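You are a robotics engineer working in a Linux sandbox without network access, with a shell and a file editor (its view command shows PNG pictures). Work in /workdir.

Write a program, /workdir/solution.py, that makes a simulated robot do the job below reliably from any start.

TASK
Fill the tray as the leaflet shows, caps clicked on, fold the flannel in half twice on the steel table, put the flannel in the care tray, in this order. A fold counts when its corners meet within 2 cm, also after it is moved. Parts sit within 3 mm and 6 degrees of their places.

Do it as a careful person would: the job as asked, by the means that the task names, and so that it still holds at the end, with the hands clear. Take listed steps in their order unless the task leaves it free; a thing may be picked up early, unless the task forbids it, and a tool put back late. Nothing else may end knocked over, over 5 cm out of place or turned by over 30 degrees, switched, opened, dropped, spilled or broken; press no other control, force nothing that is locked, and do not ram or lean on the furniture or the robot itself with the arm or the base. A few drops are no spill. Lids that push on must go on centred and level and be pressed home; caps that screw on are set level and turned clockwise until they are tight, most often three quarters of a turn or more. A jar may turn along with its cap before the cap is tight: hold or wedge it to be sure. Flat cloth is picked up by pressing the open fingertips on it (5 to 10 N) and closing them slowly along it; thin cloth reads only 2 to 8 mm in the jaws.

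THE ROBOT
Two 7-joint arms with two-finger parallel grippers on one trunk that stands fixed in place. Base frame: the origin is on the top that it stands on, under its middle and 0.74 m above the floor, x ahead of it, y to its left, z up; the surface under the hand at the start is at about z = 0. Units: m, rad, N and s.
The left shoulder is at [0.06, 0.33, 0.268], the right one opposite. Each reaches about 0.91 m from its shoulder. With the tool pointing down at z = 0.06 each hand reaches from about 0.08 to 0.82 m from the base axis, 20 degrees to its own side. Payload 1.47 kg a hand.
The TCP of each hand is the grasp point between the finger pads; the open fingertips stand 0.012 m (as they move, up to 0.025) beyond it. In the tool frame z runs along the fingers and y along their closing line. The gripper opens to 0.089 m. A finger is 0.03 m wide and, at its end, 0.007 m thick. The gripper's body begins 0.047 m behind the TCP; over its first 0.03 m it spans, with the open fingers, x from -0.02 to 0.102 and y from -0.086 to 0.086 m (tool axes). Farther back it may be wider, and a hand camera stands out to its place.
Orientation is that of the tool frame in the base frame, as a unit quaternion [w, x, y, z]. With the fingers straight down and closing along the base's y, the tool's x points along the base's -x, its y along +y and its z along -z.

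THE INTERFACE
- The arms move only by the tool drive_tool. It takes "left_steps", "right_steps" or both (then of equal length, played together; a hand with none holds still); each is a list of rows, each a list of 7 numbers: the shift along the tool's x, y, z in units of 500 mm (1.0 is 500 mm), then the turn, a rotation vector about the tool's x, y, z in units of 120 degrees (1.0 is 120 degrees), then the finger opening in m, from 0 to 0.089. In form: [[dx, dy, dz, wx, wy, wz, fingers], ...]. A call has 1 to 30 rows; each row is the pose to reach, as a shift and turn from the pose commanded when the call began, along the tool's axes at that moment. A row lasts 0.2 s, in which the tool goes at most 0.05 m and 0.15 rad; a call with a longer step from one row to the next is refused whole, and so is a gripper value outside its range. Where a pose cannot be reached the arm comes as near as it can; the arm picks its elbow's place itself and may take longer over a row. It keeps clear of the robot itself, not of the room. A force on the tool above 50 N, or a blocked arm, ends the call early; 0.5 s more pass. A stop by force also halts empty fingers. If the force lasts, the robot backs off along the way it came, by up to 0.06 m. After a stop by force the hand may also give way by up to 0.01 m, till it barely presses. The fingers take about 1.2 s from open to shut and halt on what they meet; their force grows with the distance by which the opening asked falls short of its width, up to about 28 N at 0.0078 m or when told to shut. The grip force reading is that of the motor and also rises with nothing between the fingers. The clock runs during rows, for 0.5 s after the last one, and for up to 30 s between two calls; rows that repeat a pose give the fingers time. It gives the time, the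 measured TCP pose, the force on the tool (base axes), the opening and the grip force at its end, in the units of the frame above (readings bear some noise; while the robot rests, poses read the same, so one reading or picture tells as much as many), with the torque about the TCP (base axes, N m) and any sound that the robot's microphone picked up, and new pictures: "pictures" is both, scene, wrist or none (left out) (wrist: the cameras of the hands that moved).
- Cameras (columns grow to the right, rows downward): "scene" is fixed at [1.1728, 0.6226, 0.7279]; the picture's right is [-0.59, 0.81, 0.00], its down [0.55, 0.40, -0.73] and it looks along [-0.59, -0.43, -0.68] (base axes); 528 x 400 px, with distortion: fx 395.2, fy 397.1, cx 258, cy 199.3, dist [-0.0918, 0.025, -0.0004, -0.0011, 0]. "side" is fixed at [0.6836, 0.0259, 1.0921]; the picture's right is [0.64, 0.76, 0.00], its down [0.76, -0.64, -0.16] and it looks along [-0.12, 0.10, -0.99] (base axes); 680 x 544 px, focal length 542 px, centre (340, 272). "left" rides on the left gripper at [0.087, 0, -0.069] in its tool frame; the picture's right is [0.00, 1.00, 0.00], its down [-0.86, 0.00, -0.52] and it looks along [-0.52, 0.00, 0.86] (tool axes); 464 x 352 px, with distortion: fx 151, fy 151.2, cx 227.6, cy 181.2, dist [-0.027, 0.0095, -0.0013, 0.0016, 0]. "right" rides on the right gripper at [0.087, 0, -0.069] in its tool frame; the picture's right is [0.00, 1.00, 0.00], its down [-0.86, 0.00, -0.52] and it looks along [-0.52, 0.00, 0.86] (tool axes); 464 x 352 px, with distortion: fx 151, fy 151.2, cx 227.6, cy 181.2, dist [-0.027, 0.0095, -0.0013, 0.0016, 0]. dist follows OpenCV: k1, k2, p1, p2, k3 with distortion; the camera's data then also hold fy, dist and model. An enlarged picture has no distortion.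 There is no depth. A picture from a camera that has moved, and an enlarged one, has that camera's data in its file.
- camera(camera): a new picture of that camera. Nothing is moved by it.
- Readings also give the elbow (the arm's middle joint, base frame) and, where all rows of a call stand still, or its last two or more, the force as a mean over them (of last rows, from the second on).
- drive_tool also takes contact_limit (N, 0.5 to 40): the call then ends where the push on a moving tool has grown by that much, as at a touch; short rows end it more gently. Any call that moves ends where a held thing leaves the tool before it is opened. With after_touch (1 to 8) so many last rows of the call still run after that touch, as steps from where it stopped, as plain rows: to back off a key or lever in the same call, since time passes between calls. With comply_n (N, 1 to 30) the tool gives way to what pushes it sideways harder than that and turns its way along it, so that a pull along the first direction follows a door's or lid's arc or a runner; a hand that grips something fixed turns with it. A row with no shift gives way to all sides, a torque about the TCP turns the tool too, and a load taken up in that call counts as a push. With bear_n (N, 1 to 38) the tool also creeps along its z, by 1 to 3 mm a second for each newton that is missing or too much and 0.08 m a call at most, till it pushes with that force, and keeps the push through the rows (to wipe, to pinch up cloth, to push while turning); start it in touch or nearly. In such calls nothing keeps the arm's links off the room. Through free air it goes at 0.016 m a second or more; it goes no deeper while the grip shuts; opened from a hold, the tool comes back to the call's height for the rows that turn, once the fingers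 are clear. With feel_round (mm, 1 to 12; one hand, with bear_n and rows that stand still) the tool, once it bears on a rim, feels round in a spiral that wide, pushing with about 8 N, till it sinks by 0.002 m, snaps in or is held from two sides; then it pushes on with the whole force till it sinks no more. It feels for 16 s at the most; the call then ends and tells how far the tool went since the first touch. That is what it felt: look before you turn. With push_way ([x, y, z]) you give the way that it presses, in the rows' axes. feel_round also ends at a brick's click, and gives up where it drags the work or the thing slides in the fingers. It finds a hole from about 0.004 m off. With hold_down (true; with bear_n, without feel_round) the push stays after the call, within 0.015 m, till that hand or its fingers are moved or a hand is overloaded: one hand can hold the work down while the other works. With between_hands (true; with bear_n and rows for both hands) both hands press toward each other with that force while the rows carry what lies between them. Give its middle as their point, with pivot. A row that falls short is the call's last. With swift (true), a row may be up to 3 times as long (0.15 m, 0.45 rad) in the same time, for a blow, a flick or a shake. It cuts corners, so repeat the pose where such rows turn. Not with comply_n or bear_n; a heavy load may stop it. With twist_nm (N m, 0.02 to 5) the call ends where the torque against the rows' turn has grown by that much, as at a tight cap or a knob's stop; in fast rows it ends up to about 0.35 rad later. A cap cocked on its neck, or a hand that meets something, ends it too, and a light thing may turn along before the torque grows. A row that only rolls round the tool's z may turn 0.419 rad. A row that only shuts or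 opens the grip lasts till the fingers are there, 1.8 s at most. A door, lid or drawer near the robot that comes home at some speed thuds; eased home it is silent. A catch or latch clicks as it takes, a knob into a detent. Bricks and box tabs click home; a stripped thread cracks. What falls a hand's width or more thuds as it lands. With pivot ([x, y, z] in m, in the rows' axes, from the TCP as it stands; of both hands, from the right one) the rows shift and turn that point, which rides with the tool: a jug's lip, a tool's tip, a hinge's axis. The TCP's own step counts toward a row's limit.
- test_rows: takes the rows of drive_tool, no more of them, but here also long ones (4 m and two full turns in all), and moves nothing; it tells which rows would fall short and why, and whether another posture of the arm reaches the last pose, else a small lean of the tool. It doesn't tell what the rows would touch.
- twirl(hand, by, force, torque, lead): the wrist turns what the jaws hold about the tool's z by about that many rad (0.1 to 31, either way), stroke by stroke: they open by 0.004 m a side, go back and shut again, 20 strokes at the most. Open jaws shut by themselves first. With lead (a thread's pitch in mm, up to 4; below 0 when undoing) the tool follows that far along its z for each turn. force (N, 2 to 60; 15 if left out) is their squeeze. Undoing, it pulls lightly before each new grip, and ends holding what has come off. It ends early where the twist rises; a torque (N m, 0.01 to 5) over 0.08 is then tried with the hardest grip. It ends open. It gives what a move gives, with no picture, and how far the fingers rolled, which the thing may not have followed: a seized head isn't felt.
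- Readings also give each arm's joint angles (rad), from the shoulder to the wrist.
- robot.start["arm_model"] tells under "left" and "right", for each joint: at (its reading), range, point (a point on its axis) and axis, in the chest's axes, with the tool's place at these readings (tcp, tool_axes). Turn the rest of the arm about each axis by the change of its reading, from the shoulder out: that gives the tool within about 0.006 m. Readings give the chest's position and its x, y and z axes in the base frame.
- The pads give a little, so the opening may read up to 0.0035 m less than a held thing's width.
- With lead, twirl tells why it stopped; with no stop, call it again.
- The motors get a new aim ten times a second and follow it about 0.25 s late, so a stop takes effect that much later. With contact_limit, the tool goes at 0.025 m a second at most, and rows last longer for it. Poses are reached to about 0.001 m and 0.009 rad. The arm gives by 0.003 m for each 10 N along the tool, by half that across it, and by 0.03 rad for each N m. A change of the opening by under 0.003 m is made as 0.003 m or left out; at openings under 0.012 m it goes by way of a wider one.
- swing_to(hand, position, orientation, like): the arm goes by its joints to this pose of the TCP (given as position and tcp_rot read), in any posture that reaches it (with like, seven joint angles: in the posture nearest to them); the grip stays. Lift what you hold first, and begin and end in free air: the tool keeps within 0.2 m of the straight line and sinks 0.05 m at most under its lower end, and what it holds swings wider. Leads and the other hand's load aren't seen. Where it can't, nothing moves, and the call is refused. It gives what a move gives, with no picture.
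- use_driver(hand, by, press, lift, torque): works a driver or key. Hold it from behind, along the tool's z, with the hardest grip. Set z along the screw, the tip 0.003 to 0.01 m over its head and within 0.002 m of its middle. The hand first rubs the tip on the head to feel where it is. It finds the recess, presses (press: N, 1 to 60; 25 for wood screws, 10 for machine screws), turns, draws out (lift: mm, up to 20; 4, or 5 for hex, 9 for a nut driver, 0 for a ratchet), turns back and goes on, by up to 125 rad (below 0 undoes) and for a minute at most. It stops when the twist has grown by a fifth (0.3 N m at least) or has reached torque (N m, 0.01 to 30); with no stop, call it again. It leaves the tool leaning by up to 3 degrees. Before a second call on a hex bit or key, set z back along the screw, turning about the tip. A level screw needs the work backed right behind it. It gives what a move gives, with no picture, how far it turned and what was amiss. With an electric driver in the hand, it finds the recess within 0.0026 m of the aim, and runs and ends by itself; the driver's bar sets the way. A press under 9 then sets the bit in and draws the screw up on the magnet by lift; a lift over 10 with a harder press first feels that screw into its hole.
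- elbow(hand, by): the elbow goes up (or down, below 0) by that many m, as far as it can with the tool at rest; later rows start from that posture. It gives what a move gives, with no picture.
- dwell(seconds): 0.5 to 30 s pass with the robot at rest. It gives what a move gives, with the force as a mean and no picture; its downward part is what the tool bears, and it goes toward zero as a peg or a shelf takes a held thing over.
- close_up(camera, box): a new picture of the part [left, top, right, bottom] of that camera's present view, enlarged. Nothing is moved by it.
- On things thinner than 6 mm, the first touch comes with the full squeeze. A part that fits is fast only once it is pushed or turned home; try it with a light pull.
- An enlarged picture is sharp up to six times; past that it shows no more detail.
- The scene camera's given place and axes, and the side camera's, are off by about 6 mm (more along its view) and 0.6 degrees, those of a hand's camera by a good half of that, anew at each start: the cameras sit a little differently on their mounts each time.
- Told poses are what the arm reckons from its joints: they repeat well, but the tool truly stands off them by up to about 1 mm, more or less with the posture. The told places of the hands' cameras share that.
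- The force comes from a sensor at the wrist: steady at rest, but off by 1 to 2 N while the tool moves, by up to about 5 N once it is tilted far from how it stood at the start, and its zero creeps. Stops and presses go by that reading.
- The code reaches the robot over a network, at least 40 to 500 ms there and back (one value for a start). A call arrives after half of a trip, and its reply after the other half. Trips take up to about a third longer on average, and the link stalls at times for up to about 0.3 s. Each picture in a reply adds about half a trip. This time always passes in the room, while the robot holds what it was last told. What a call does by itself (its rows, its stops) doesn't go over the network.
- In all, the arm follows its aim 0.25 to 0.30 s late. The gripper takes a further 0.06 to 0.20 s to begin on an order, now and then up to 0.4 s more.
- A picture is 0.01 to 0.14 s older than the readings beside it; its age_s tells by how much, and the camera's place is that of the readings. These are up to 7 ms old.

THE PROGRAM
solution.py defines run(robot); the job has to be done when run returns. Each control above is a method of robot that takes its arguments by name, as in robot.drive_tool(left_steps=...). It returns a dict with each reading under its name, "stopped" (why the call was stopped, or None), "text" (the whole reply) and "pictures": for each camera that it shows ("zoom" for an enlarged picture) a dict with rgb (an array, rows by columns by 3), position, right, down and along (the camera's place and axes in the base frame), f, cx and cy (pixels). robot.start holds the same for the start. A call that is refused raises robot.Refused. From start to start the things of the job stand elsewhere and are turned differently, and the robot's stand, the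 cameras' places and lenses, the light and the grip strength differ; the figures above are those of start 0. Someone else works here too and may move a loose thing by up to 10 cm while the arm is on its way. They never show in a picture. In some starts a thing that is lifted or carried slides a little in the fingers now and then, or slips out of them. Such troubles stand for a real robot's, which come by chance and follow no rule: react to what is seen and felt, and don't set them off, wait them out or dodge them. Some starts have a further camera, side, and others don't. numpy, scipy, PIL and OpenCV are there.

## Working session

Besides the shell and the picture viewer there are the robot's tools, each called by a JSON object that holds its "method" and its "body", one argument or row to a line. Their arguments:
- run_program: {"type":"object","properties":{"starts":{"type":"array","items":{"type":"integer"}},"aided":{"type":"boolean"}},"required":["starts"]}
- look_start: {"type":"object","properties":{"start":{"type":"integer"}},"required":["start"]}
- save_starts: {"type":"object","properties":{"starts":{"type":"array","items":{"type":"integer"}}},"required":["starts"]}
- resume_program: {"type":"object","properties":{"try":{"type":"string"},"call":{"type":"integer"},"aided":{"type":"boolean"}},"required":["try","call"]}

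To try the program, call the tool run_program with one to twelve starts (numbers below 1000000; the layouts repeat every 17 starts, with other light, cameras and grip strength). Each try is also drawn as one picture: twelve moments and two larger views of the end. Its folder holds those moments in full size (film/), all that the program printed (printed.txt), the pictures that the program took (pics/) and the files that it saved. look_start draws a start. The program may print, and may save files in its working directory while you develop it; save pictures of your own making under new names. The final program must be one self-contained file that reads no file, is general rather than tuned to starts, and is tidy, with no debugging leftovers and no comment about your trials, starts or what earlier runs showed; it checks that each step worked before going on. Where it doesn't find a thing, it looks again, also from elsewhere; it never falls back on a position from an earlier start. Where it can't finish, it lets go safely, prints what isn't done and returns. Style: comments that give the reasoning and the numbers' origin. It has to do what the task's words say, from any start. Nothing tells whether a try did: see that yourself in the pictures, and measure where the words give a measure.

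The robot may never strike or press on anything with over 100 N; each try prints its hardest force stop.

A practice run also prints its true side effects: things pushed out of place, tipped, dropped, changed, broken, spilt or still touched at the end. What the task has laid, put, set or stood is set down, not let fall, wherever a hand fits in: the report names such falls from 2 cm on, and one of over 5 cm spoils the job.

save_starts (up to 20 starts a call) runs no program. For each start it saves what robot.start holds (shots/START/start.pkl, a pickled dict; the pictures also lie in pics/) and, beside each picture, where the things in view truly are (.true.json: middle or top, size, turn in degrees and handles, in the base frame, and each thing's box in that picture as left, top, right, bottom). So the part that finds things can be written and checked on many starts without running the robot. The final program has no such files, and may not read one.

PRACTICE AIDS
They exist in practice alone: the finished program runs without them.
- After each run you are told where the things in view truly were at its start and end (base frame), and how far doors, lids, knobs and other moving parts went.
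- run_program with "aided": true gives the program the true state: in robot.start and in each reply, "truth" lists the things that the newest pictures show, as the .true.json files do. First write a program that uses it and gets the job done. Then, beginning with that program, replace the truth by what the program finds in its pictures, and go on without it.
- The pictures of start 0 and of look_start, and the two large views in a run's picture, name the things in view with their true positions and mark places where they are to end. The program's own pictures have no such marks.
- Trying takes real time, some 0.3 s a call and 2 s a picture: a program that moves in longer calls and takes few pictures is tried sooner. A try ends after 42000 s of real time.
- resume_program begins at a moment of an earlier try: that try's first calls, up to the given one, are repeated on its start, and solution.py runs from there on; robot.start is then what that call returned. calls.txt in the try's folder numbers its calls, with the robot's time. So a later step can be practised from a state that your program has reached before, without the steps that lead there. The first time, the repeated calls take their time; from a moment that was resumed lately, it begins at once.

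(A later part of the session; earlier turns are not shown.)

```bash
cd /workdir; cat w/src/d_tscene.py w/src/e_pilot.py w/src/e_scout.py
```

```text
# ---------------------------------------------------------------- finding the things

CELL = 0.004
AREA = np.stack(np.meshgrid(np.arange(-0.1, 1.1, CELL), np.arange(-0.45, 0.9, CELL), indexing="ij"), -1)


def overhead(views, colour, points):
    """How well the views that show each point see this colour there."""
    shown = np.array([view.shows(points) for view in views])
    values = np.array([view.sample(view.colours[colour], points) for view in views])
    return (values * shown).sum(0) / np.maximum(shown.sum(0), 1)


def contrast(view, image, more, less, limit):
    """By how much the image is higher at some points than at their partners, counted up to a limit."""
    rise = np.clip(view.sample(image, more) - view.sample(image, less), -limit, limit)
    return np.mean(rise * view.shows(more) * view.shows(less), -1)


class Scene:
    """What is known of the things on the table."""

    def __init__(self):
        self.table = self.tray = self.leaflet = self.cloth = None
        self.loose = {}  # by name, the parts that were found and are still to be placed
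        self.placed = []  # the parts in the tray

    def seat(self, part):
        """The part as it is to stand in the tray."""
        shoulder = SIZES[part.colour][3] if part.kind == "cap" else 0
        return replace(part, base=self.tray.socket(part.colour, SEAT_Z + shoulder), axis=UP)

    def others(self, *parts):
        everything = [*self.loose.values(), *map(self.seat, self.placed)]
        return [other for other in everything if str(other) not in map(str, parts)]

    def off_cloth(self, points):
        return self.cloth.query(points[..., :2], distance_upper_bound=0.1)[0] - CELL

    def room(self, points, others, mind_cloth=True):
        """The least gap between these points and the things; level tops may come four times as close."""
        gaps = [4 * points[:, 2], self.tray.distance(points), self.leaflet.distance(points) - 0.02]
        gaps += [other.distance(points) for other in others]
        if mind_cloth:
            gaps.append(np.maximum(self.off_cloth(points), points[:, 2] - 0.06))
        return np.min(gaps)

    def ground(self, xy):
        """The height of what a thing would lie on here."""
        low, high = self.tray.distance(np.array([[*xy, 0.0], [*xy, 0.02]]))
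        return DECK_Z if high < 0 else FLOOR_Z if low < 0 else 0.0

    def find_table(self, views):
        """The table's free edge, about 45 degrees to the robot's right; the floor is yellower than the steel."""
        options = []
        warmths = [np.log((view.rgb[..., 0] + 3) / (view.rgb[..., 2] + 3)) for view in views]
        for yaw in rad(45) + span(rad(15), rad(0.5)):
            edges = np.outer(span(0.2, 0.002) - 0.4, across(way(yaw)))
            inner, outer = (Frame(np.zeros(2), yaw).to_base(grid(np.arange(0, 0.9, 0.01), [side], [0]))
                            + at_height(edges, 0)[:, None] for side in (0.006, -0.006))
            scores = sum(contrast(view, warmth, outer, inner, 0.2) for view, warmth in zip(views, warmths))
            options.append((scores.max(), Frame(edges[scores.argmax()], yaw)))
        self.table = best(options)[1]

    def find_leaflet(self, views):
        """The leaflet is brighter than what lies round it, all along its outline."""
        places = grid(np.arange(0.1, 0.7, 0.015), np.arange(0.1, 0.8, 0.015), [0])
        options = []
        for yaw in self.table.yaw + span(rad(45), rad(3)):
            points, tangents = Leaflet(np.zeros(2), yaw).outline(0.04)
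            inward = np.cross(np.cross(tangents[0], tangents[-1]), -tangents)
            inner, outer = (points + places[:, None] + depth * inward for depth in (0.011, -0.014))
            scores = sum(contrast(view, np.log(view.hsv[2] + 0.02), inner, outer, 0.4) for view in views)
            options.append((scores.max(), Leaflet(places[scores.argmax(), :2], yaw)))
        board = best(options)[1]
        match, self.leaflet = board.fitted([sight(view, board.outline(0.01)) for view in views], 0.02, 0.2)
        return match > 0.3

    def find_tray(self, views):
        """The tray is a green square with no green round it; its outline tells which way it faces."""
        green = overhead(views, "green", at_height(AREA, DECK_Z / 2)).astype(np.float32)
        cells = grid(span(0.22, CELL), span(0.22, CELL))
        options = []
        for yaw in rad(np.arange(0, 90, 3)):
            out = np.abs(Frame(np.zeros(2), yaw).to_own(cells)).max(1).reshape(int(len(cells) ** 0.5), -1)
            scores = cv2.filter2D(green, -1, np.select([out < 0.128, out < 0.155], [1.0, -1.5]))
            options.append((scores.max(), Tray(AREA.reshape(-1, 2)[scores.argmax()], yaw)))
        square = best(options)[1]
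        trays = [replace(square, yaw=square.yaw + rad(turn)) for turn in (0, 90, 180, 270)]
        match, tray = best(tray.fitted([sight(view, tray.outline()) for view in views], 0.03, 0.15) for tray in trays)
        if match > 0.27:
            self.tray = tray
        return match > 0.27

    def find_cloth(self, views):
        teal = largest_patch(overhead(views, "teal", at_height(AREA, 0.02)) > 0.4, 5)
        self.cloth = cKDTree(AREA[teal])

    def spots(self, part, views):
        """The likeliest places for a part: blobs of its colour on the table, clear of the leaflet."""
        colour = overhead(views, part.colour, at_height(AREA, min(part.height / 2, 0.02)))
        blobs = gaussian_filter(colour, 0.008 / CELL) - gaussian_filter(colour, 0.025 / CELL)
        x, y = np.moveaxis(self.leaflet.to_own(AREA), -1, 0)
        free = ((np.abs(x) > Leaflet.HALF) | (y < 0)) & (np.abs(self.table.to_own(AREA)[..., 1] - 0.36) < 0.36)
        free &= np.abs(np.linalg.norm(AREA - SHOULDER["left"][:2], axis=-1) - 0.55) < 0.37
        peaks = free & (blobs == maximum_filter(blobs, 5)) & (blobs > 0.01)
        return AREA[peaks][np.argsort(-blobs[peaks])[:16 if part.colour == "white" else 5]]

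    def guesses(self, part, views, axes):
        """(sureness, part) for each way that it might stand or lie at its likely places."""
        options = []
        for xy in self.spots(part, views):
            # Only what has fallen can be in the tray without having been placed.
            if len(axes) == 1 and self.ground(xy):
                continue
            for axis in axes:
                middle = at_height(xy, self.ground(xy) + (part.height / 2 if axis[2] else part.radius))
                guess = replace(part, axis=axis, base=middle - part.height / 2 * axis)
                match, guess = guess.fitted(views, 0.018, finest=0.002)
                # A few outline points match by chance, so 40 misses are counted in.
                sureness = match.sum() / (len(match) + 40)
                options.append((sureness * min(1.0, guess.tint(views) / 0.45) if sureness > 0.1 else 0.0, guess))
        return options

    def assign(self, options, least, shunned):
        """Take the surest guesses first, for the parts not yet found, where nothing else is."""
        for sureness, guess in sorted(options, key=lambda option: -option[0]):
            taken = self.others() + [wrong for wrong in shunned if str(wrong) == str(guess)]
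            if sureness > least and str(guess) not in self.loose and not any(map(guess.overlaps, taken)):
                self.loose[str(guess)] = guess

# ---------------------------------------------------------------- getting about

TRAVEL_Z = 0.145  # the fingertips clear the tallest capped bottle by 2 cm
SWING_Z = 0.21  # a change of posture may dip the tool by 5 cm
# Where each hand is out of the other's way, and the right one out of the pictures.
ASIDE = {"left": np.array([0.5, 0.22, 0.33, rad(-30), 0, 0, WIDE]), "right": np.array([0.25, -0.42, 0.3, rad(60), 0, 0, 0.06])}
TWISTS = (-0.8, -0.4, 0.0, 0.4, 0.8)
# Balls (x, y, z, radius) that fill out the mast between the arms, and a hand in its tool frame.
MAST = np.r_[[[0, 0, 0.03, 0.05], [0, 0, 0.07, 0.045]], np.linspace([-0.01, 0, 0.11, 0.025], [-0.13, 0, 0.6, 0.025], 15)]
HAND_BALLS = np.concatenate([grid([0], [-0.04, 0.04], [0], [0.025]), grid([0], [-0.05, 0, 0.05], [-0.07, -0.12], [0.038]),
                             grid([0.075], [0], [-0.075], [0.035]), grid([0], [0], [-0.17, -0.22], [0.048])])


class Pilot:
    """Takes a hand from place to place over the things, and minds its elbow.

    The upper arm's twist creeps with every trip of the hand.  Left alone, the
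    elbow would end up in the leaflet or down on the table.
    """

    def __init__(self, arms, scene):
        self.arms, self.scene = arms, scene

    def strain(self, hand, course):
        """How awkward a run of joint angles is: 0 is easy, 1 is worth a change of posture."""
        course = np.array(course)
        strain = 4 * max(0, np.abs(course[:, 2]).max() - 0.9) + 4 * max(0, np.abs(course[:, 6]).max() - 2.85)
        strain += 4 * max(0, np.abs(course[:, 4]).max() - 1.3)
        gap = 0.03
        for joints in course[::2]:
            _, _, points, axes = self.arms.links(hand, joints)
            upper = np.outer([0, 0.2, 0.4, 0.7, 1], points[2] - SHOULDER[hand]) + SHOULDER[hand]
            # The links are 0.047 in radius; the first third of the upper arm runs 0.062 aside.
            body = np.concatenate([upper, upper[:3] - 0.062 * axes[1], np.linspace(points[3], points[4], 4)])
            gap = min(gap, body[:, 2].min() - 0.16)
            if self.scene.leaflet:
                gap = min(gap, self.scene.leaflet.distance(body).min() - 0.047)
        return strain + (0.03 - gap) / 0.005

    def ease(self, hand, path):
        """Take the posture, here in free air, in which the path ahead is easiest."""
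        arms = self.arms
        now = self.strain(hand, arms.foresee(hand, arms.joints(hand), path))
        if now < 1:
            return
        postures = [arms.twisted(hand, arms.pose(hand), twist) for twist in TWISTS]
        strains = [self.strain(hand, arms.foresee(hand, joints, path)) + 0.2 * abs(joints[2]) for joints in postures]
        for index in np.argsort(strains):
            if strains[index] > now - 0.6:
                return
            if arms.position(hand)[2] < SWING_Z - 0.01:
                arms.to(hand, z=SWING_Z)
            if arms.swing(hand, arms.twisted(hand, arms.pose(hand), TWISTS[index])):
                return

    def balls(self, hand, pose):
        """Middles and radii of balls that fill out the hand, the wrist and the forearm at a pose."""
        _, _, points, _ = self.arms.links(hand, self.arms.twisted(hand, pose, 0.0))
        middles = np.concatenate([pose[:3] + HAND_BALLS[:, :3] @ tool_axes(*pose[3:6]).T,
                                  np.linspace(points[3], points[4], 6), points[5:]])
        return np.c_[middles, np.r_[HAND_BALLS[:, 3], [0.05] * 8]]

    def apart(self, poses):
        """The least gap between the two arms, and from them to the mast, at a pose for each hand."""
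        left, right = (self.balls(hand, np.array(poses[hand])) for hand in HANDS)
        return min((cdist(some[:, :3], others[:, :3]) - some[:, 3:] - others[:, 3]).min()
                   for some, others in ((left, right), (left, MAST), (right, MAST)))

    def route(self, hand, pose, over):
        """Up to a height, across and down to the pose."""
        start, goal = self.arms.pose(hand), np.array(pose, float)
        start[2] = max(start[2], over, goal[2])
        goal[2] = max(over, goal[2])
        path = [start]
        # Turned round with a steep pitch, the wrist would go through straight.
        if max(abs(start[4]), abs(goal[4])) > rad(35):
            path += [np.r_[start[:4], 0, start[5:]], np.r_[goal[:4], 0, goal[5:]]]
        # Close by its shoulder the arm would fold up, so the way bends round that.
        middle = (start[:2] + goal[:2]) / 2 - SHOULDER[hand][:2]
        if np.linalg.norm(middle) < 0.22:
            path.insert(len(path) // 2 + 1, np.r_[SHOULDER[hand][:2] + 0.25 * unit(middle), (start + goal)[2:4] / 2, 0, 0, KEEP])
        return path + [goal, pose]

    def travel(self, hand, pose, over=TRAVEL_Z, then=(), step=0.045):
        """Go to a pose over the things; then is the path that is meant to follow."""
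        self.ease(hand, self.route(hand, pose, over) + list(then))
        self.arms.move({hand: self.route(hand, pose, over)}, step)

# ---------------------------------------------------------------- looking about

PARTS = [Part(colour, kind) for kind in ("bottle", "cap") for colour in SOCKET_X]
FALLEN = [-UP, *at_height(way(rad(np.arange(0, 360, 20))), 0)]
SURVEY_Z = 0.357  # over the leaflet's top
# Where the camera goes for a survey (degrees and distance from the shoulder): first, and if that fails.
STATIONS = (((-50, 0.55), (-15, 0.55), (20, 0.55)), ((25, 0.4), (5, 0.7), (-20, 0.38), (-60, 0.38)))
TILES = (0, 0, 0.625, 0.625), (0.375, 0, 1, 0.625)  # the part of a picture that the gripper leaves free


def evidence(match):
    """Outline points that match speak for a pose, and those that don't against it."""
    return np.sum(match - 0.2)


class Scout:
    """Carries the left hand's camera about and keeps the scene up to date."""

    def __init__(self, arms, eyes, scene, pilot):
        self.arms, self.eyes, self.scene, self.pilot = arms, eyes, scene, pilot
        self.shunned = []  # guesses that a close look has refuted
        self.options = []

    def station(self, xy, z, pitch=rad(18)):
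        """A pose at a height with the camera over a place, or as near as the arm gets."""
        yaw, shoulder = azimuth("left", xy), SHOULDER["left"][:2]
        for distance in np.arange(max(np.linalg.norm(xy - shoulder), 0.3), 0.2, -0.02):
            axes = tool_axes(yaw, pitch)
            position = at_height(shoulder + distance * way(yaw) - (axes @ CAMERA_AT)[:2], z)
            if reachable("left", position, axes):
                break
        return np.array([*position, yaw, pitch, 0, KEEP])

    def survey(self, stations):
        views = []
        for turn, distance in stations:
            self.pilot.travel("left", self.station(SHOULDER["left"][:2] + distance * way(rad(turn)), SURVEY_Z))
            whole = self.eyes.whole()
            views += [whole, *(self.eyes.enlarged(np.tile(whole.size, 2) * tile) for tile in TILES)]
        return views

    def take_stock(self):
        """Find everything for the first time."""
        scene, views = self.scene, []
        for stations in STATIONS:
            views += self.survey(stations)
            scene.find_table(views[::3])
            if scene.find_leaflet(views[::3]) and scene.find_tray(views):
                break
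        else:
            raise Trouble("the leaflet or the tray is not to be seen")
        self.calibrate()
        for view in views:
            view.set_mount(self.eyes.mount)
        self.sort_out(views)

    def calibrate(self):
        """Find how the camera sits on its mount: seen from all sides, the rings must stay where they are."""
        tray, seen = self.scene.tray, []
        middle = tray.socket("white")
        for z, turn in ((0.24, -90), (0.24, 30), (0.24, 150), (0.145, 90), (0.145, -30), (0.145, -150)):
            self.pilot.travel("left", [*middle[:2], z, azimuth("left", middle) + rad(turn), 0, 0, WIDE])
            view = self.eyes.close([tray.socket(colour) for colour in SOCKET_X], 0.03)
            _, rough = tray.fitted([sight(view, tray.outline())], 0.015, 0.15)
            for colour in SOCKET_X:
                shift, _, match = fit([sight(view, rough.ring(colour))], 0.003)
                if match.sum() > 0.35 * len(rough.ring(colour)[0]):
                    seen.append((view, colour, view.project(rough.socket(colour) + shift)))
        if len(seen) < 15:
            raise Trouble("the tray's rings are not to be seen")

        def misses(guess):
            # The mount is off by about 3.5 mm and 0.35 degrees; a ring is found within 0.3 mm.
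            rows = [guess[:3] / 0.0035, guess[3:6] / 0.006]
            for view, colour, where in seen:
                view.set_mount(guess[:6])
                rows.append((view.project(Tray(guess[6:8], guess[8]).socket(colour)) - where) * view.pixel(middle) / 0.0003)
            return np.concatenate(rows)

        found = least_squares(misses, np.r_[np.zeros(6), tray.xy, tray.yaw], loss="soft_l1", x_scale=0.001).x
        self.eyes.mount, self.scene.tray = found[:6], Tray(found[6:8], found[8])

    def sort_out(self, views):
        """Find the flannel and the loose parts; what doesn't clearly stand may have fallen over."""
        scene = self.scene
        scene.find_cloth(views)
        scene.loose, self.shunned = {}, []
        wanted = [part for part in PARTS if str(part) not in map(str, scene.placed)]
        self.options = [option for part in wanted for option in scene.guesses(part, views, [UP])]
        scene.assign(self.options, 0.3, [])
        self.options += [option for part in wanted if str(part) not in scene.loose
                         for option in scene.guesses(part, views, [UP, *FALLEN])]
        scene.assign(self.options, 0.12, [])

    def find_tray(self):
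        for stations in STATIONS:
            views = self.survey(stations)
            if self.scene.find_tray(views):
                return views
        raise Trouble("the tray is not to be seen")

    def follow_tray(self, view, screens=()):
        """Keep up with the tray, which creeps when it is pressed; tells whether it is still about there."""
        scene = self.scene
        screens = [*scene.others(), *screens]
        for reach in (0.007, 0.015):
            sights = [scene.seat(part).sight(view, [scene.tray, *screens]) for part in scene.placed]
            match, tray = scene.tray.fitted([sight(view, scene.tray.outline(), screens), *sights], reach, 0.2)
            if match > 0.3:
                scene.tray = tray
                return True
            view = self.eyes.close(at_height(scene.tray.xy, DECK_Z), 0.18)
        return False

    def recognise(self, guesses, views, reach, shifts=FLAT, turns=()):
        """A part as these close views show it near one of the guesses, or None."""
        screens = [self.scene.tray, *self.scene.others(*guesses)]
        options = []
        for guess in guesses:
            _, guess = guess.fitted(views, reach, screens, shifts, turns)
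            match, guess = guess.fitted(views, 0.002, screens, shifts, turns)
            options.append((evidence(match), match.mean(), guess))
        _, match, guess = best(options)
        return guess if match > 0.27 and guess.tint(views, screens) > 0.3 else None

    def inspect(self, part):
        """Look at a guess from three sides, and find how the part stands or lies there."""
        views = []
        for turn in (-120, 0, 120):
            xy = part.middle[:2] + 0.09 * way(azimuth("left", part.middle) + rad(turn))
            pose = self.station(xy, TRAVEL_Z + 0.01)
            if self.scene.room(pose[:3] + hand_points(WIDE) @ tool_axes(*pose[3:6]).T, [], False) > 0:
                self.pilot.travel("left", pose)
                views.append(self.eyes.close(part.middle, 0.07))
        if not views:
            return None
        fits = [replace(part, axis=axis, base=part.middle - part.height / 2 * axis).fitted(
            views, 0.024, [self.scene.tray], np.eye(3), finest=0.0015) for axis in (UP, *FALLEN)]
        guess = best((evidence(match), guess) for match, guess in fits)[1]
        tilts = np.linalg.svd(guess.axis[None])[2][1:]
        found = self.recognise([guess, guess.flipped()], views, 0.006, np.eye(3), tilts)
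        return found if found and found.middle[2] > min(found.radius, found.height / 2) - 0.005 else None

    def search(self, part):
        """Make sure of a part whose place is in doubt, trying one guess after the other."""
        scene = self.scene
        for stations in (None, *STATIONS[::-1]):
            if stations:
                self.sort_out(self.survey(stations))
            for _ in range(3):
                if str(part) not in scene.loose:
                    break
                found = self.inspect(scene.loose[str(part)])
                if found:
                    scene.loose[str(part)] = found
                    return
                self.shunned.append(scene.loose.pop(str(part)))
                scene.assign(self.options, 0.12, self.shunned)
        raise Trouble("it is not to be seen")
```

```bash
cd /workdir; cat w/src/f_tray.py w/src/z_run.py
```

```text
# ---------------------------------------------------------------- filling the tray

WRIST_TURN = rad(160)  # the last joint turns 175 degrees each way
SQUEEZE = 0.008  # asking this much under a width gives the whole grip force
PAD = 0.015  # half a finger's width
TIGHT = -0.003  # the hand's model is this much too big
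STEEPEST, FLATTEST = rad(-25), rad(76)  # beyond these pitches the camera or the wrist meets the table


@dataclass
class Stance:
    """A pose of the left hand at a part; the hand comes down aside of it by that vector."""
    position: np.ndarray
    yaw: float
    pitch: float
    merit: float = 0.0
    opening: float = KEEP
    room: float = 0.0
    aside: np.ndarray = field(default_factory=lambda: np.zeros(3))

    def pose(self, shift=0.0, opening=KEEP):
        return [*(self.position + shift), self.yaw, self.pitch, 0, opening]


def stances_round(point, in_tool, pitch, turns=span(WRIST_TURN, rad(5))):
    """The stances, all round, that bring a point of the tool frame to this point."""
    return [Stance(point - tool_axes(yaw, pitch) @ in_tool, yaw, pitch, -0.01 * abs(pitch))
            for yaw in azimuth("left", point) + turns]


class Filler:
    """Puts the bottles in their sockets and the caps on the bottles, with the left hand."""

    def __init__(self, arms, eyes, scene, pilot, scout):
        self.arms, self.eyes, self.scene, self.pilot, self.scout = arms, eyes, scene, pilot, scout
        self.hold = None  # the held part, with its base and axis in the tool frame

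    def fill(self):
        """Bottles first, then caps.  After a setback the others go first, which also makes room."""
        scene = self.scene
        # Working outward, the camera looks over sockets that are still empty.
        outward = way(scene.tray.yaw) @ way(azimuth("left", scene.tray.socket("white")))
        setbacks = dict.fromkeys(sorted(PARTS, key=lambda part: outward * SOCKET_X[part.colour]), 0)
        upset = False
        while setbacks:
            part = min(setbacks, key=lambda part: (part.kind, setbacks[part]))
            if setbacks[part] > 4:
                raise Trouble(f"the {part} could not be placed")
            try:
                if upset:
                    self.free_hand()
                    self.scout.sort_out(self.scout.find_tray())
                    upset = False
                self.bring(part, again=setbacks[part] > 0)
                del setbacks[part]
            except Trouble as trouble:
                print(f"Setback with the {part}: {trouble}")
                setbacks[part] += 1
                upset = True

    def bring(self, part, again):
        scene, name = self.scene, str(part)
        self.arms.heard.clear()
        if not (again and self.is_home(part)):
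            if again or name not in scene.loose or not scene.loose[name].upright:
                self.scout.search(part)
            # What has fallen may need nudges, a move to a roomy place and up to two quarter turns.
            for _ in range(7):
                if again and self.plan_grasp(scene.loose[name]).room < TIGHT:
                    self.nudge(name)
                elif scene.loose[name].upright:
                    break
                else:
                    self.pick(name)
                    self.set_down()
                self.scout.search(part)
            else:
                raise Trouble("it will not stand up in the clear")
            self.pick(name)
            self.insert(part)
            if not self.is_home(part, self.arms.pose("left")[3:5]):
                raise Trouble("it is not in its place")
        scene.loose.pop(name, None)
        scene.placed.append(part)

    def choose(self, part, stances, openings, ignore=(), mind_cloth=True):
        """The best of these stances at a part, with the best of these openings."""
        others = self.scene.others(part, *ignore)
        foot, now = circle(part.base, part.radius)[0][::4], self.arms.pose("left")[3]
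        options = []
        for stance in stances:
            axes, toward = tool_axes(stance.yaw, stance.pitch), azimuth("left", stance.position)
            yaw = nearest_turn(stance.yaw, toward)
            if abs(yaw - toward) > WRIST_TURN or not all(reachable("left", stance.position + z * UP, axes) for z in (0, 0.12)):
                continue
            screened = hidden(foot, stance.position + axes @ CAMERA_AT + 0.03 * UP, others).mean()
            for opening in openings:
                room = self.scene.room(stance.position + hand_points(opening) @ axes.T, others, mind_cloth)
                # Room counts up to 12 mm; a wide opening, a clear view and a short turn count for less.
                merit = (stance.merit + min(room, 0.012) + 0.4 * opening - 0.004 * screened
                         - 0.0005 * (abs(yaw - now) + abs(yaw - toward)))
                options.append((merit - (room < 0), replace(stance, yaw=yaw, opening=opening, room=room)))
        if not options:
            raise Trouble("its place is out of reach")
        return best(options)[1]

    def plan_grasp(self, part):
        """How to take a part; the pads are to hold it in the way that it will be put down."""
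        scene, tip = self.scene, tip_length(2 * part.radius)
        openings = 2 * (part.radius + np.array([0.011, 0.007, 0.004]))
        # A bottle is taken high enough for the fingertips to stay over the deck, a cap just over its rim.
        grip = DECK_Z - SEAT_Z + 0.009 if part.kind == "bottle" else 0.004
        stances = []
        if part.upright:
            for pitch in rad([0, 10, 20, 30]):
                # A leaning finger has a lower corner, and the part is taken toward that corner.
                on_tips = np.array([-PAD * np.sin(pitch), 0, tip])
                stances += stances_round(part.base + (grip + 0.009 * np.sin(pitch)) * UP, on_tips, pitch)
        else:
            # Pitching the hand up turns whatever points to the camera's side upward.  Only a
            # grasp that leans the other way leaves enough pitch for a quarter turn.
            lying = part.axis[2] > -0.7
            length, depth = (part.height / 2, part.radius) if lying else (part.radius, part.height / 2)
            yaws = heading(part.axis) + rad(np.add.outer([0, 180], [-8, 0, 8])) if lying else span(np.pi, rad(10))
            for yaw in yaws.ravel():
                forward = not lying or way(yaw) @ part.axis[:2] > 0
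                for pitch in rad([-20, -15, 0, 15, 30]):
                    point = part.middle + at_height((max(grip, PAD + 0.002) - length) * forward * way(yaw),
                                                    0.0015 + PAD * abs(np.sin(pitch)) - depth)
                    skew = abs(across(way(yaw)) @ part.axis[:2])
                    stances.append(Stance(point - tip * tool_axes(yaw, pitch)[:, 2], yaw, pitch,
                                          0.015 * (forward and pitch < 0) - 0.03 * skew - 0.002 * abs(pitch)))
        on_table = part.upright and part.base[2] < 0.003
        stance = self.choose(part, stances, openings, mind_cloth=on_table)
        cloth = scene.cloth.data[scene.cloth.query_ball_point(part.base[:2], 0.06)]
        if stance.room < 0 and on_table and len(cloth):
            # The flannel's edge lies over it: reach in under that from the side, with the pads' edges.
            away = at_height(unit(part.base[:2] - cloth.mean(0)), 0)
            stances = [replace(stance, position=stance.position + 0.006 * away, aside=0.035 * away)
                       for stance in stances if abs(way(stance.yaw) @ away[:2]) > 0.98]
            stance = self.choose(part, stances, openings[1:], mind_cloth=False)
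        return stance

    def nudge(self, name):
        """Drag a part, with the fingertips astride it, from where they cannot get round it."""
        scene, part = self.scene, self.scene.loose[name]
        core = at_height(np.linspace(part.base, part.top, 3), max(part.middle[2], 0.02))
        shift = max(at_height(0.04 * way(span(np.pi, rad(15))), 0), key=lambda shift: sum(
            scene.room(core + share * shift, scene.others(part)) for share in (0.3, 0.6, 1)))
        crown = part.middle + (part.radius if abs(part.axis[2]) < 0.7 else part.height / 2) * UP
        stances = [replace(stance, merit=stance.merit + 0.005 * abs(way(stance.yaw) @ part.axis[:2]))
                   for pitch in rad([0, -15, 15, 30])
                   for stance in stances_round(crown, np.array([0, 0, tip_length(0)]), pitch)]
        stance = self.choose(part, stances, [part.radius], mind_cloth=False)
        if stance.room < TIGHT - 0.01:
            raise Trouble("there is no room for the hand")
        self.pilot.travel("left", stance.pose(0.015 * UP, stance.opening))
        self.sink(0.025, 3)
        self.sink(0.001, 4)
        self.arms.to("left", stance.position + shift, step=0.005, contact_limit=8)
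        scene.loose[name] = part.moved((self.arms.position("left") - stance.position) * [1, 1, 0])

    def confirm(self, part, *rivals):
        """Look at the part under the hand once more, for it may have been moved."""
        view = self.eyes.close([part.base, part.top], 0.03)
        seen = self.scout.recognise([part, *rivals], [view], 0.014, turns=() if abs(part.axis[2]) > 0.7 else [UP])
        if seen is None or seen.axis @ part.axis < 0:
            raise Trouble("it is not as it was seen")
        self.scene.loose[str(part)] = seen
        return seen

    def pick(self, name):
        arms, scene = self.arms, self.scene
        for _ in range(3):
            part = scene.loose[name]
            stance = self.plan_grasp(part)
            if stance.room < TIGHT:
                raise Trouble("there is no room for the hand")
            # The fingertips wait over the tallest loose thing.
            tallest = max(DECK_Z, *(max(other.top[2], other.base[2], 2 * other.radius) for other in scene.loose.values()))
            hover = stance.aside + max(tallest + 0.04 - stance.position[2], 0.02) * UP
            self.pilot.travel("left", stance.pose(hover, stance.opening), then=[stance.pose()])
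            seen = self.confirm(part, part.flipped())
            if np.linalg.norm(seen.middle - part.middle) < 0.005:
                break
        else:
            raise Trouble("it does not keep still")
        stance.position = stance.position + seen.middle - part.middle
        arms.move({"left": [stance.pose(shift) for shift in (hover, stance.aside, 0)]}, step=0.005, contact_limit=6)
        if np.linalg.norm(arms.position("left") - stance.position) > 0.004:
            raise Trouble("the hand met something")
        part, seen = seen, self.confirm(seen)
        shift = seen.middle - part.middle
        if abs(shift[:2] @ across(way(stance.yaw))) > 0.006:
            raise Trouble("it has moved")
        if np.linalg.norm(shift) > 0.002:
            arms.move({"left": [stance.pose(shift)]}, step=0.005, contact_limit=6)
        arms.fingers(["left"], 2 * part.radius - SQUEEZE)
        axes = arms.axes("left")
        # The pads bring the part to their middle.
        self.hold = replace(part, base=(seen.base - arms.position("left")) @ axes * [1, 0, 1],
                            axis=unit(seen.axis @ axes * [1, 0, 1]))
        del scene.loose[name]
        if not self.holding():
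            raise Trouble("the fingers did not get it")
        if stance.aside.any():
            arms.move({"left": [stance.pose(stance.aside + 0.002 * UP)]}, step=0.01)

    def holding(self):
        return self.hold is not None and abs(self.arms.width("left") - 2 * self.hold.radius) < 0.005

    def carried(self):
        axes = self.arms.axes("left")
        return replace(self.hold, base=self.arms.position("left") + axes @ self.hold.base, axis=axes @ self.hold.axis)

    def upright_pitch(self):
        """The pitch at which the held part stands upright."""
        return np.arctan2(self.hold.axis[0], -self.hold.axis[2])

    def carry(self, stance, rise):
        """Take the held part to this height over a stance, slowly and no higher than the things on the way ask."""
        ends = [circle(end, self.hold.radius, self.hold.axis)[0][::4] for end in (self.hold.base, self.hold.top)]
        body = np.concatenate([hand_points(2 * self.hold.radius), *ends])
        swept = np.concatenate([at_height(pose, 0) + body @ tool_axes(*pose[3:6]).T
                                for pose in self.arms.rows({"left": [stance.pose()]}, 0.01)["left"]])
        over = next((z for z in np.arange(self.arms.position("left")[2] + 0.015, 0.2, 0.01)
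                     if self.scene.room(swept + (z - 0.01) * UP, self.scene.others()) > 0.012), 0.2)
        if abs(stance.pitch - self.arms.pose("left")[4]) > rad(10):
            over = max(over, TRAVEL_Z + 0.03)
        self.pilot.travel("left", stance.pose(rise * UP), over, [stance.pose()], step=0.03)

    def check_hold(self, *points):
        """See how the part sits in the fingers now; it can slide and tip between the pads."""
        part, position, axes = self.carried(), self.arms.position("left"), self.arms.axes("left")
        view = self.eyes.close([part.base, part.top, *points], 0.035)
        match, seen = part.slid(view, 0.006, [self.scene.tray], axes)
        if match < 0.32:
            match, seen = best([(match, seen), part.slid(view, 0.016, [self.scene.tray], axes)])
        if match < 0.24 or not self.holding():
            raise Trouble("it is not to be seen in the fingers")
        self.hold = replace(seen, base=(seen.base - position) @ axes, axis=seen.axis @ axes)
        return view

    def sink(self, depth, force, step=0.002):
        """Straight down by up to this depth, till the push reaches the force."""
        return self.arms.to("left", z=self.arms.position("left")[2] - depth, step=step, contact_limit=force)

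    def let_go(self, opening):
        self.arms.fingers(["left"], opening)
        self.hold = None
        self.arms.to("left", z=self.arms.position("left")[2] + 0.03, step=0.015)

    def insert(self, part):
        """Bring the held part into its socket or onto its bottle's neck, and let go once it is down."""
        arms, scene = self.arms, self.scene
        bottle = Part(part.colour, "bottle")
        depth = DECK_Z - SEAT_Z if part.kind == "bottle" else bottle.height - SIZES[part.colour][3]
        # A cap that is on its neck rests 3 mm high till it is pressed.
        slack = depth / 2 if part.kind == "bottle" else 0.0048
        for _ in range(4):
            seat = scene.seat(part)
            stances = stances_round(seat.base, self.hold.base, self.upright_pitch())
            stance = self.choose(seat, stances, [2 * part.radius + 0.01], [bottle], mind_cloth=False)
            if stance.room < TIGHT:
                raise Trouble("there is no room for the hand")
            self.carry(stance, depth + 0.02)
            view = self.check_hold(scene.tray.socket(part.colour))
            held = self.carried()
            if not self.scout.follow_tray(view, [held]):
                self.scout.find_tray()
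                continue
            if held.axis[2] < np.cos(rad(2.5)):
                continue
            # Socket and neck leave about 1 mm of play, so both ends are taken from the same picture.
            screens = [held, *scene.others(bottle)]
            mouth = (sight(view, scene.tray.ring(part.colour), screens) if part.kind == "bottle"
                     else scene.seat(bottle).sight(view, [scene.tray, *screens]))
            goal = scene.seat(part).base + fit([mouth], 0.003)[0]
            for _ in range(2):
                target = arms.position("left") + goal + (depth + 0.003) * UP - self.carried().base
                arms.to("left", target, target[2], step=0.02)
            self.sink(depth + 0.005, 4)
            if self.carried().base[2] - goal[2] > slack:
                arms.call("drive_tool", left_steps=[[0, 0, 0, 0, 0, 0, arms.opening["left"]]] * 5, bear_n=8,
                          feel_round=4, push_way=(-UP @ arms.axes("left")).tolist())
                self.sink(max(self.carried().base[2] - goal[2], 0) + 0.001, 4)
            if self.holding() and self.carried().base[2] - goal[2] < slack:
                return self.let_go(stance.opening)
        raise Trouble("it does not go in")

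    def is_home(self, part, turn=None):
        """Whether the part is seen in its place and, if it is a cap, is or gets clicked on."""
        scene = self.scene
        seat = scene.seat(part)
        # From straight above, a ring would pass for a bottle's shoulder.
        pose = self.scout.station(seat.base[:2] + 0.09 * across(way(scene.tray.yaw)), TRAVEL_Z + 0.01)
        if turn is not None:
            pose = [*self.arms.position("left")[:2], TRAVEL_Z + 0.01, *turn, 0, KEEP]
        self.pilot.travel("left", pose)
        view = self.eyes.close(seat.middle, 0.09)
        self.scout.follow_tray(view, [seat])
        screens = [scene.tray, *scene.others(part, Part(part.colour, "bottle"))]
        match, seen = scene.seat(part).fitted([view], 0.004, screens, np.eye(3))
        top = view.sample(view.colours[part.colour if part.kind == "cap" else "white"], circle(seen.top, 0.004)[0])
        if match.mean() < 0.28 or min(seen.tint([view], screens), top.mean()) < 0.3:
            return False
        return part.kind == "bottle" or "snap" in self.arms.heard or self.press(scene.seat(part))

    def press(self, cap):
        """Press a cap home with the shut fingertips, for between the pads it would only slide."""
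        arms = self.arms
        stances = [stance for pitch in rad([0, 10, 20]) for stance in
                   stances_round(cap.top, np.array([-PAD * (pitch > 0), 0, tip_length(0)]), pitch)]
        stance = self.choose(cap, stances, [0.0], [Part(cap.colour, "bottle")], mind_cloth=False)
        arms.fingers(["left"], 0)
        self.pilot.travel("left", stance.pose(0.008 * UP))
        for force in (33, 40, 40, 0):
            self.sink(0.02, 3)
            proud = arms.position("left")[2] - stance.position[2]
            # A bare neck is 8 mm lower than a cap.  The arm gives by 12 mm under 40 N.
            if proud > -0.004 and force:
                self.sink(0.02, force)
            arms.move({"left": [stance.pose(0.008 * UP)]}, step=0.02)
            if proud < -0.004 or "snap" in arms.heard:
                return proud > -0.004
        if proud > 0.002:
            raise Trouble("it does not click")
        return True

    def set_down(self):
        """Put the held part on a roomy spot of the table, as nearly upright as the hand can turn it."""
        arms, scene = self.arms, self.scene
        arms.to("left", z=max(arms.position("left")[2], TRAVEL_Z + 0.02), step=0.03)
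        self.check_hold()
        part = self.hold
        pitches = nearest_turn(self.upright_pitch() + rad(np.array([0, -90, 90, 180])), 0)
        # A part that is let go at a lean of 8 degrees rights itself.
        pitch = next(np.clip(pitch, STEEPEST, FLATTEST) for pitch in pitches if STEEPEST < pitch < FLATTEST + rad(8))
        lean = abs(np.cos(pitch - self.upright_pitch()))
        height = lean * part.height / 2 + (1 - lean) * part.radius
        # From the side, the wrist keeps its usual bend however far the hand is pitched.
        turns, stances = rad(np.array([-120, -100, -80, 80, 100, 120])), []
        for distance, turn in grid(np.arange(0.34, 0.7, 0.03), rad(np.arange(-70, 40, 4))):
            xy = SHOULDER["left"][:2] + distance * way(turn)
            if (scene.table.to_own(xy)[1] > 0.09 and scene.leaflet.to_own(xy)[1] < -0.08 and not scene.ground(xy)
                    and scene.room(at_height([xy], 0.02), scene.others()) > 0.055):
                for stance in stances_round(at_height(xy, height + 0.003), part.middle, pitch, turns):
                    stances.append(replace(stance, merit=-0.02 * abs(distance - 0.5)))
        stance = self.choose(self.carried(), stances, [2 * part.radius + 0.016])
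        if stance.room < TIGHT:
            raise Trouble("there is no room to put it down")
        self.carry(stance, 0.015)
        self.check_hold()
        self.sink(self.carried().middle[2] - height + 0.003, 3)
        scene.loose[str(part)] = self.carried()
        self.let_go(stance.opening)

    def free_hand(self):
        """After a setback, put down what the hand still holds."""
        arms = self.arms
        if self.holding():
            self.set_down()
        else:
            self.let_go(min(max(arms.opening["left"], arms.width("left") + 0.01), WIDE))
        arms.to("left", z=max(arms.position("left")[2], TRAVEL_Z))
        arms.fingers(["left"], WIDE)


# ---------------------------------------------------------------- the job


def run(robot):
    arms, scene = Arms(robot), Scene()
    eyes, pilot = Eyes(arms), Pilot(arms, scene)
    scout = Scout(arms, eyes, scene, pilot)
    filler, folder = (worker(arms, eyes, scene, pilot, scout) for worker in (Filler, Folder))
    try:
        arms.move({"left": [[KEEP, KEEP, SURVEY_Z + 0.02, KEEP, KEEP, KEEP, WIDE]],
                   "right": [[KEEP, KEEP, ASIDE["right"][2], KEEP, KEEP, KEEP, KEEP]]})
        arms.move({"right": [ASIDE["right"]]})
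        scout.take_stock()
        filler.fill()
        folder.fold_and_stow()
    except (Trouble, robot.Refused) as trouble:
        print(f"Stopped: {trouble}")
```

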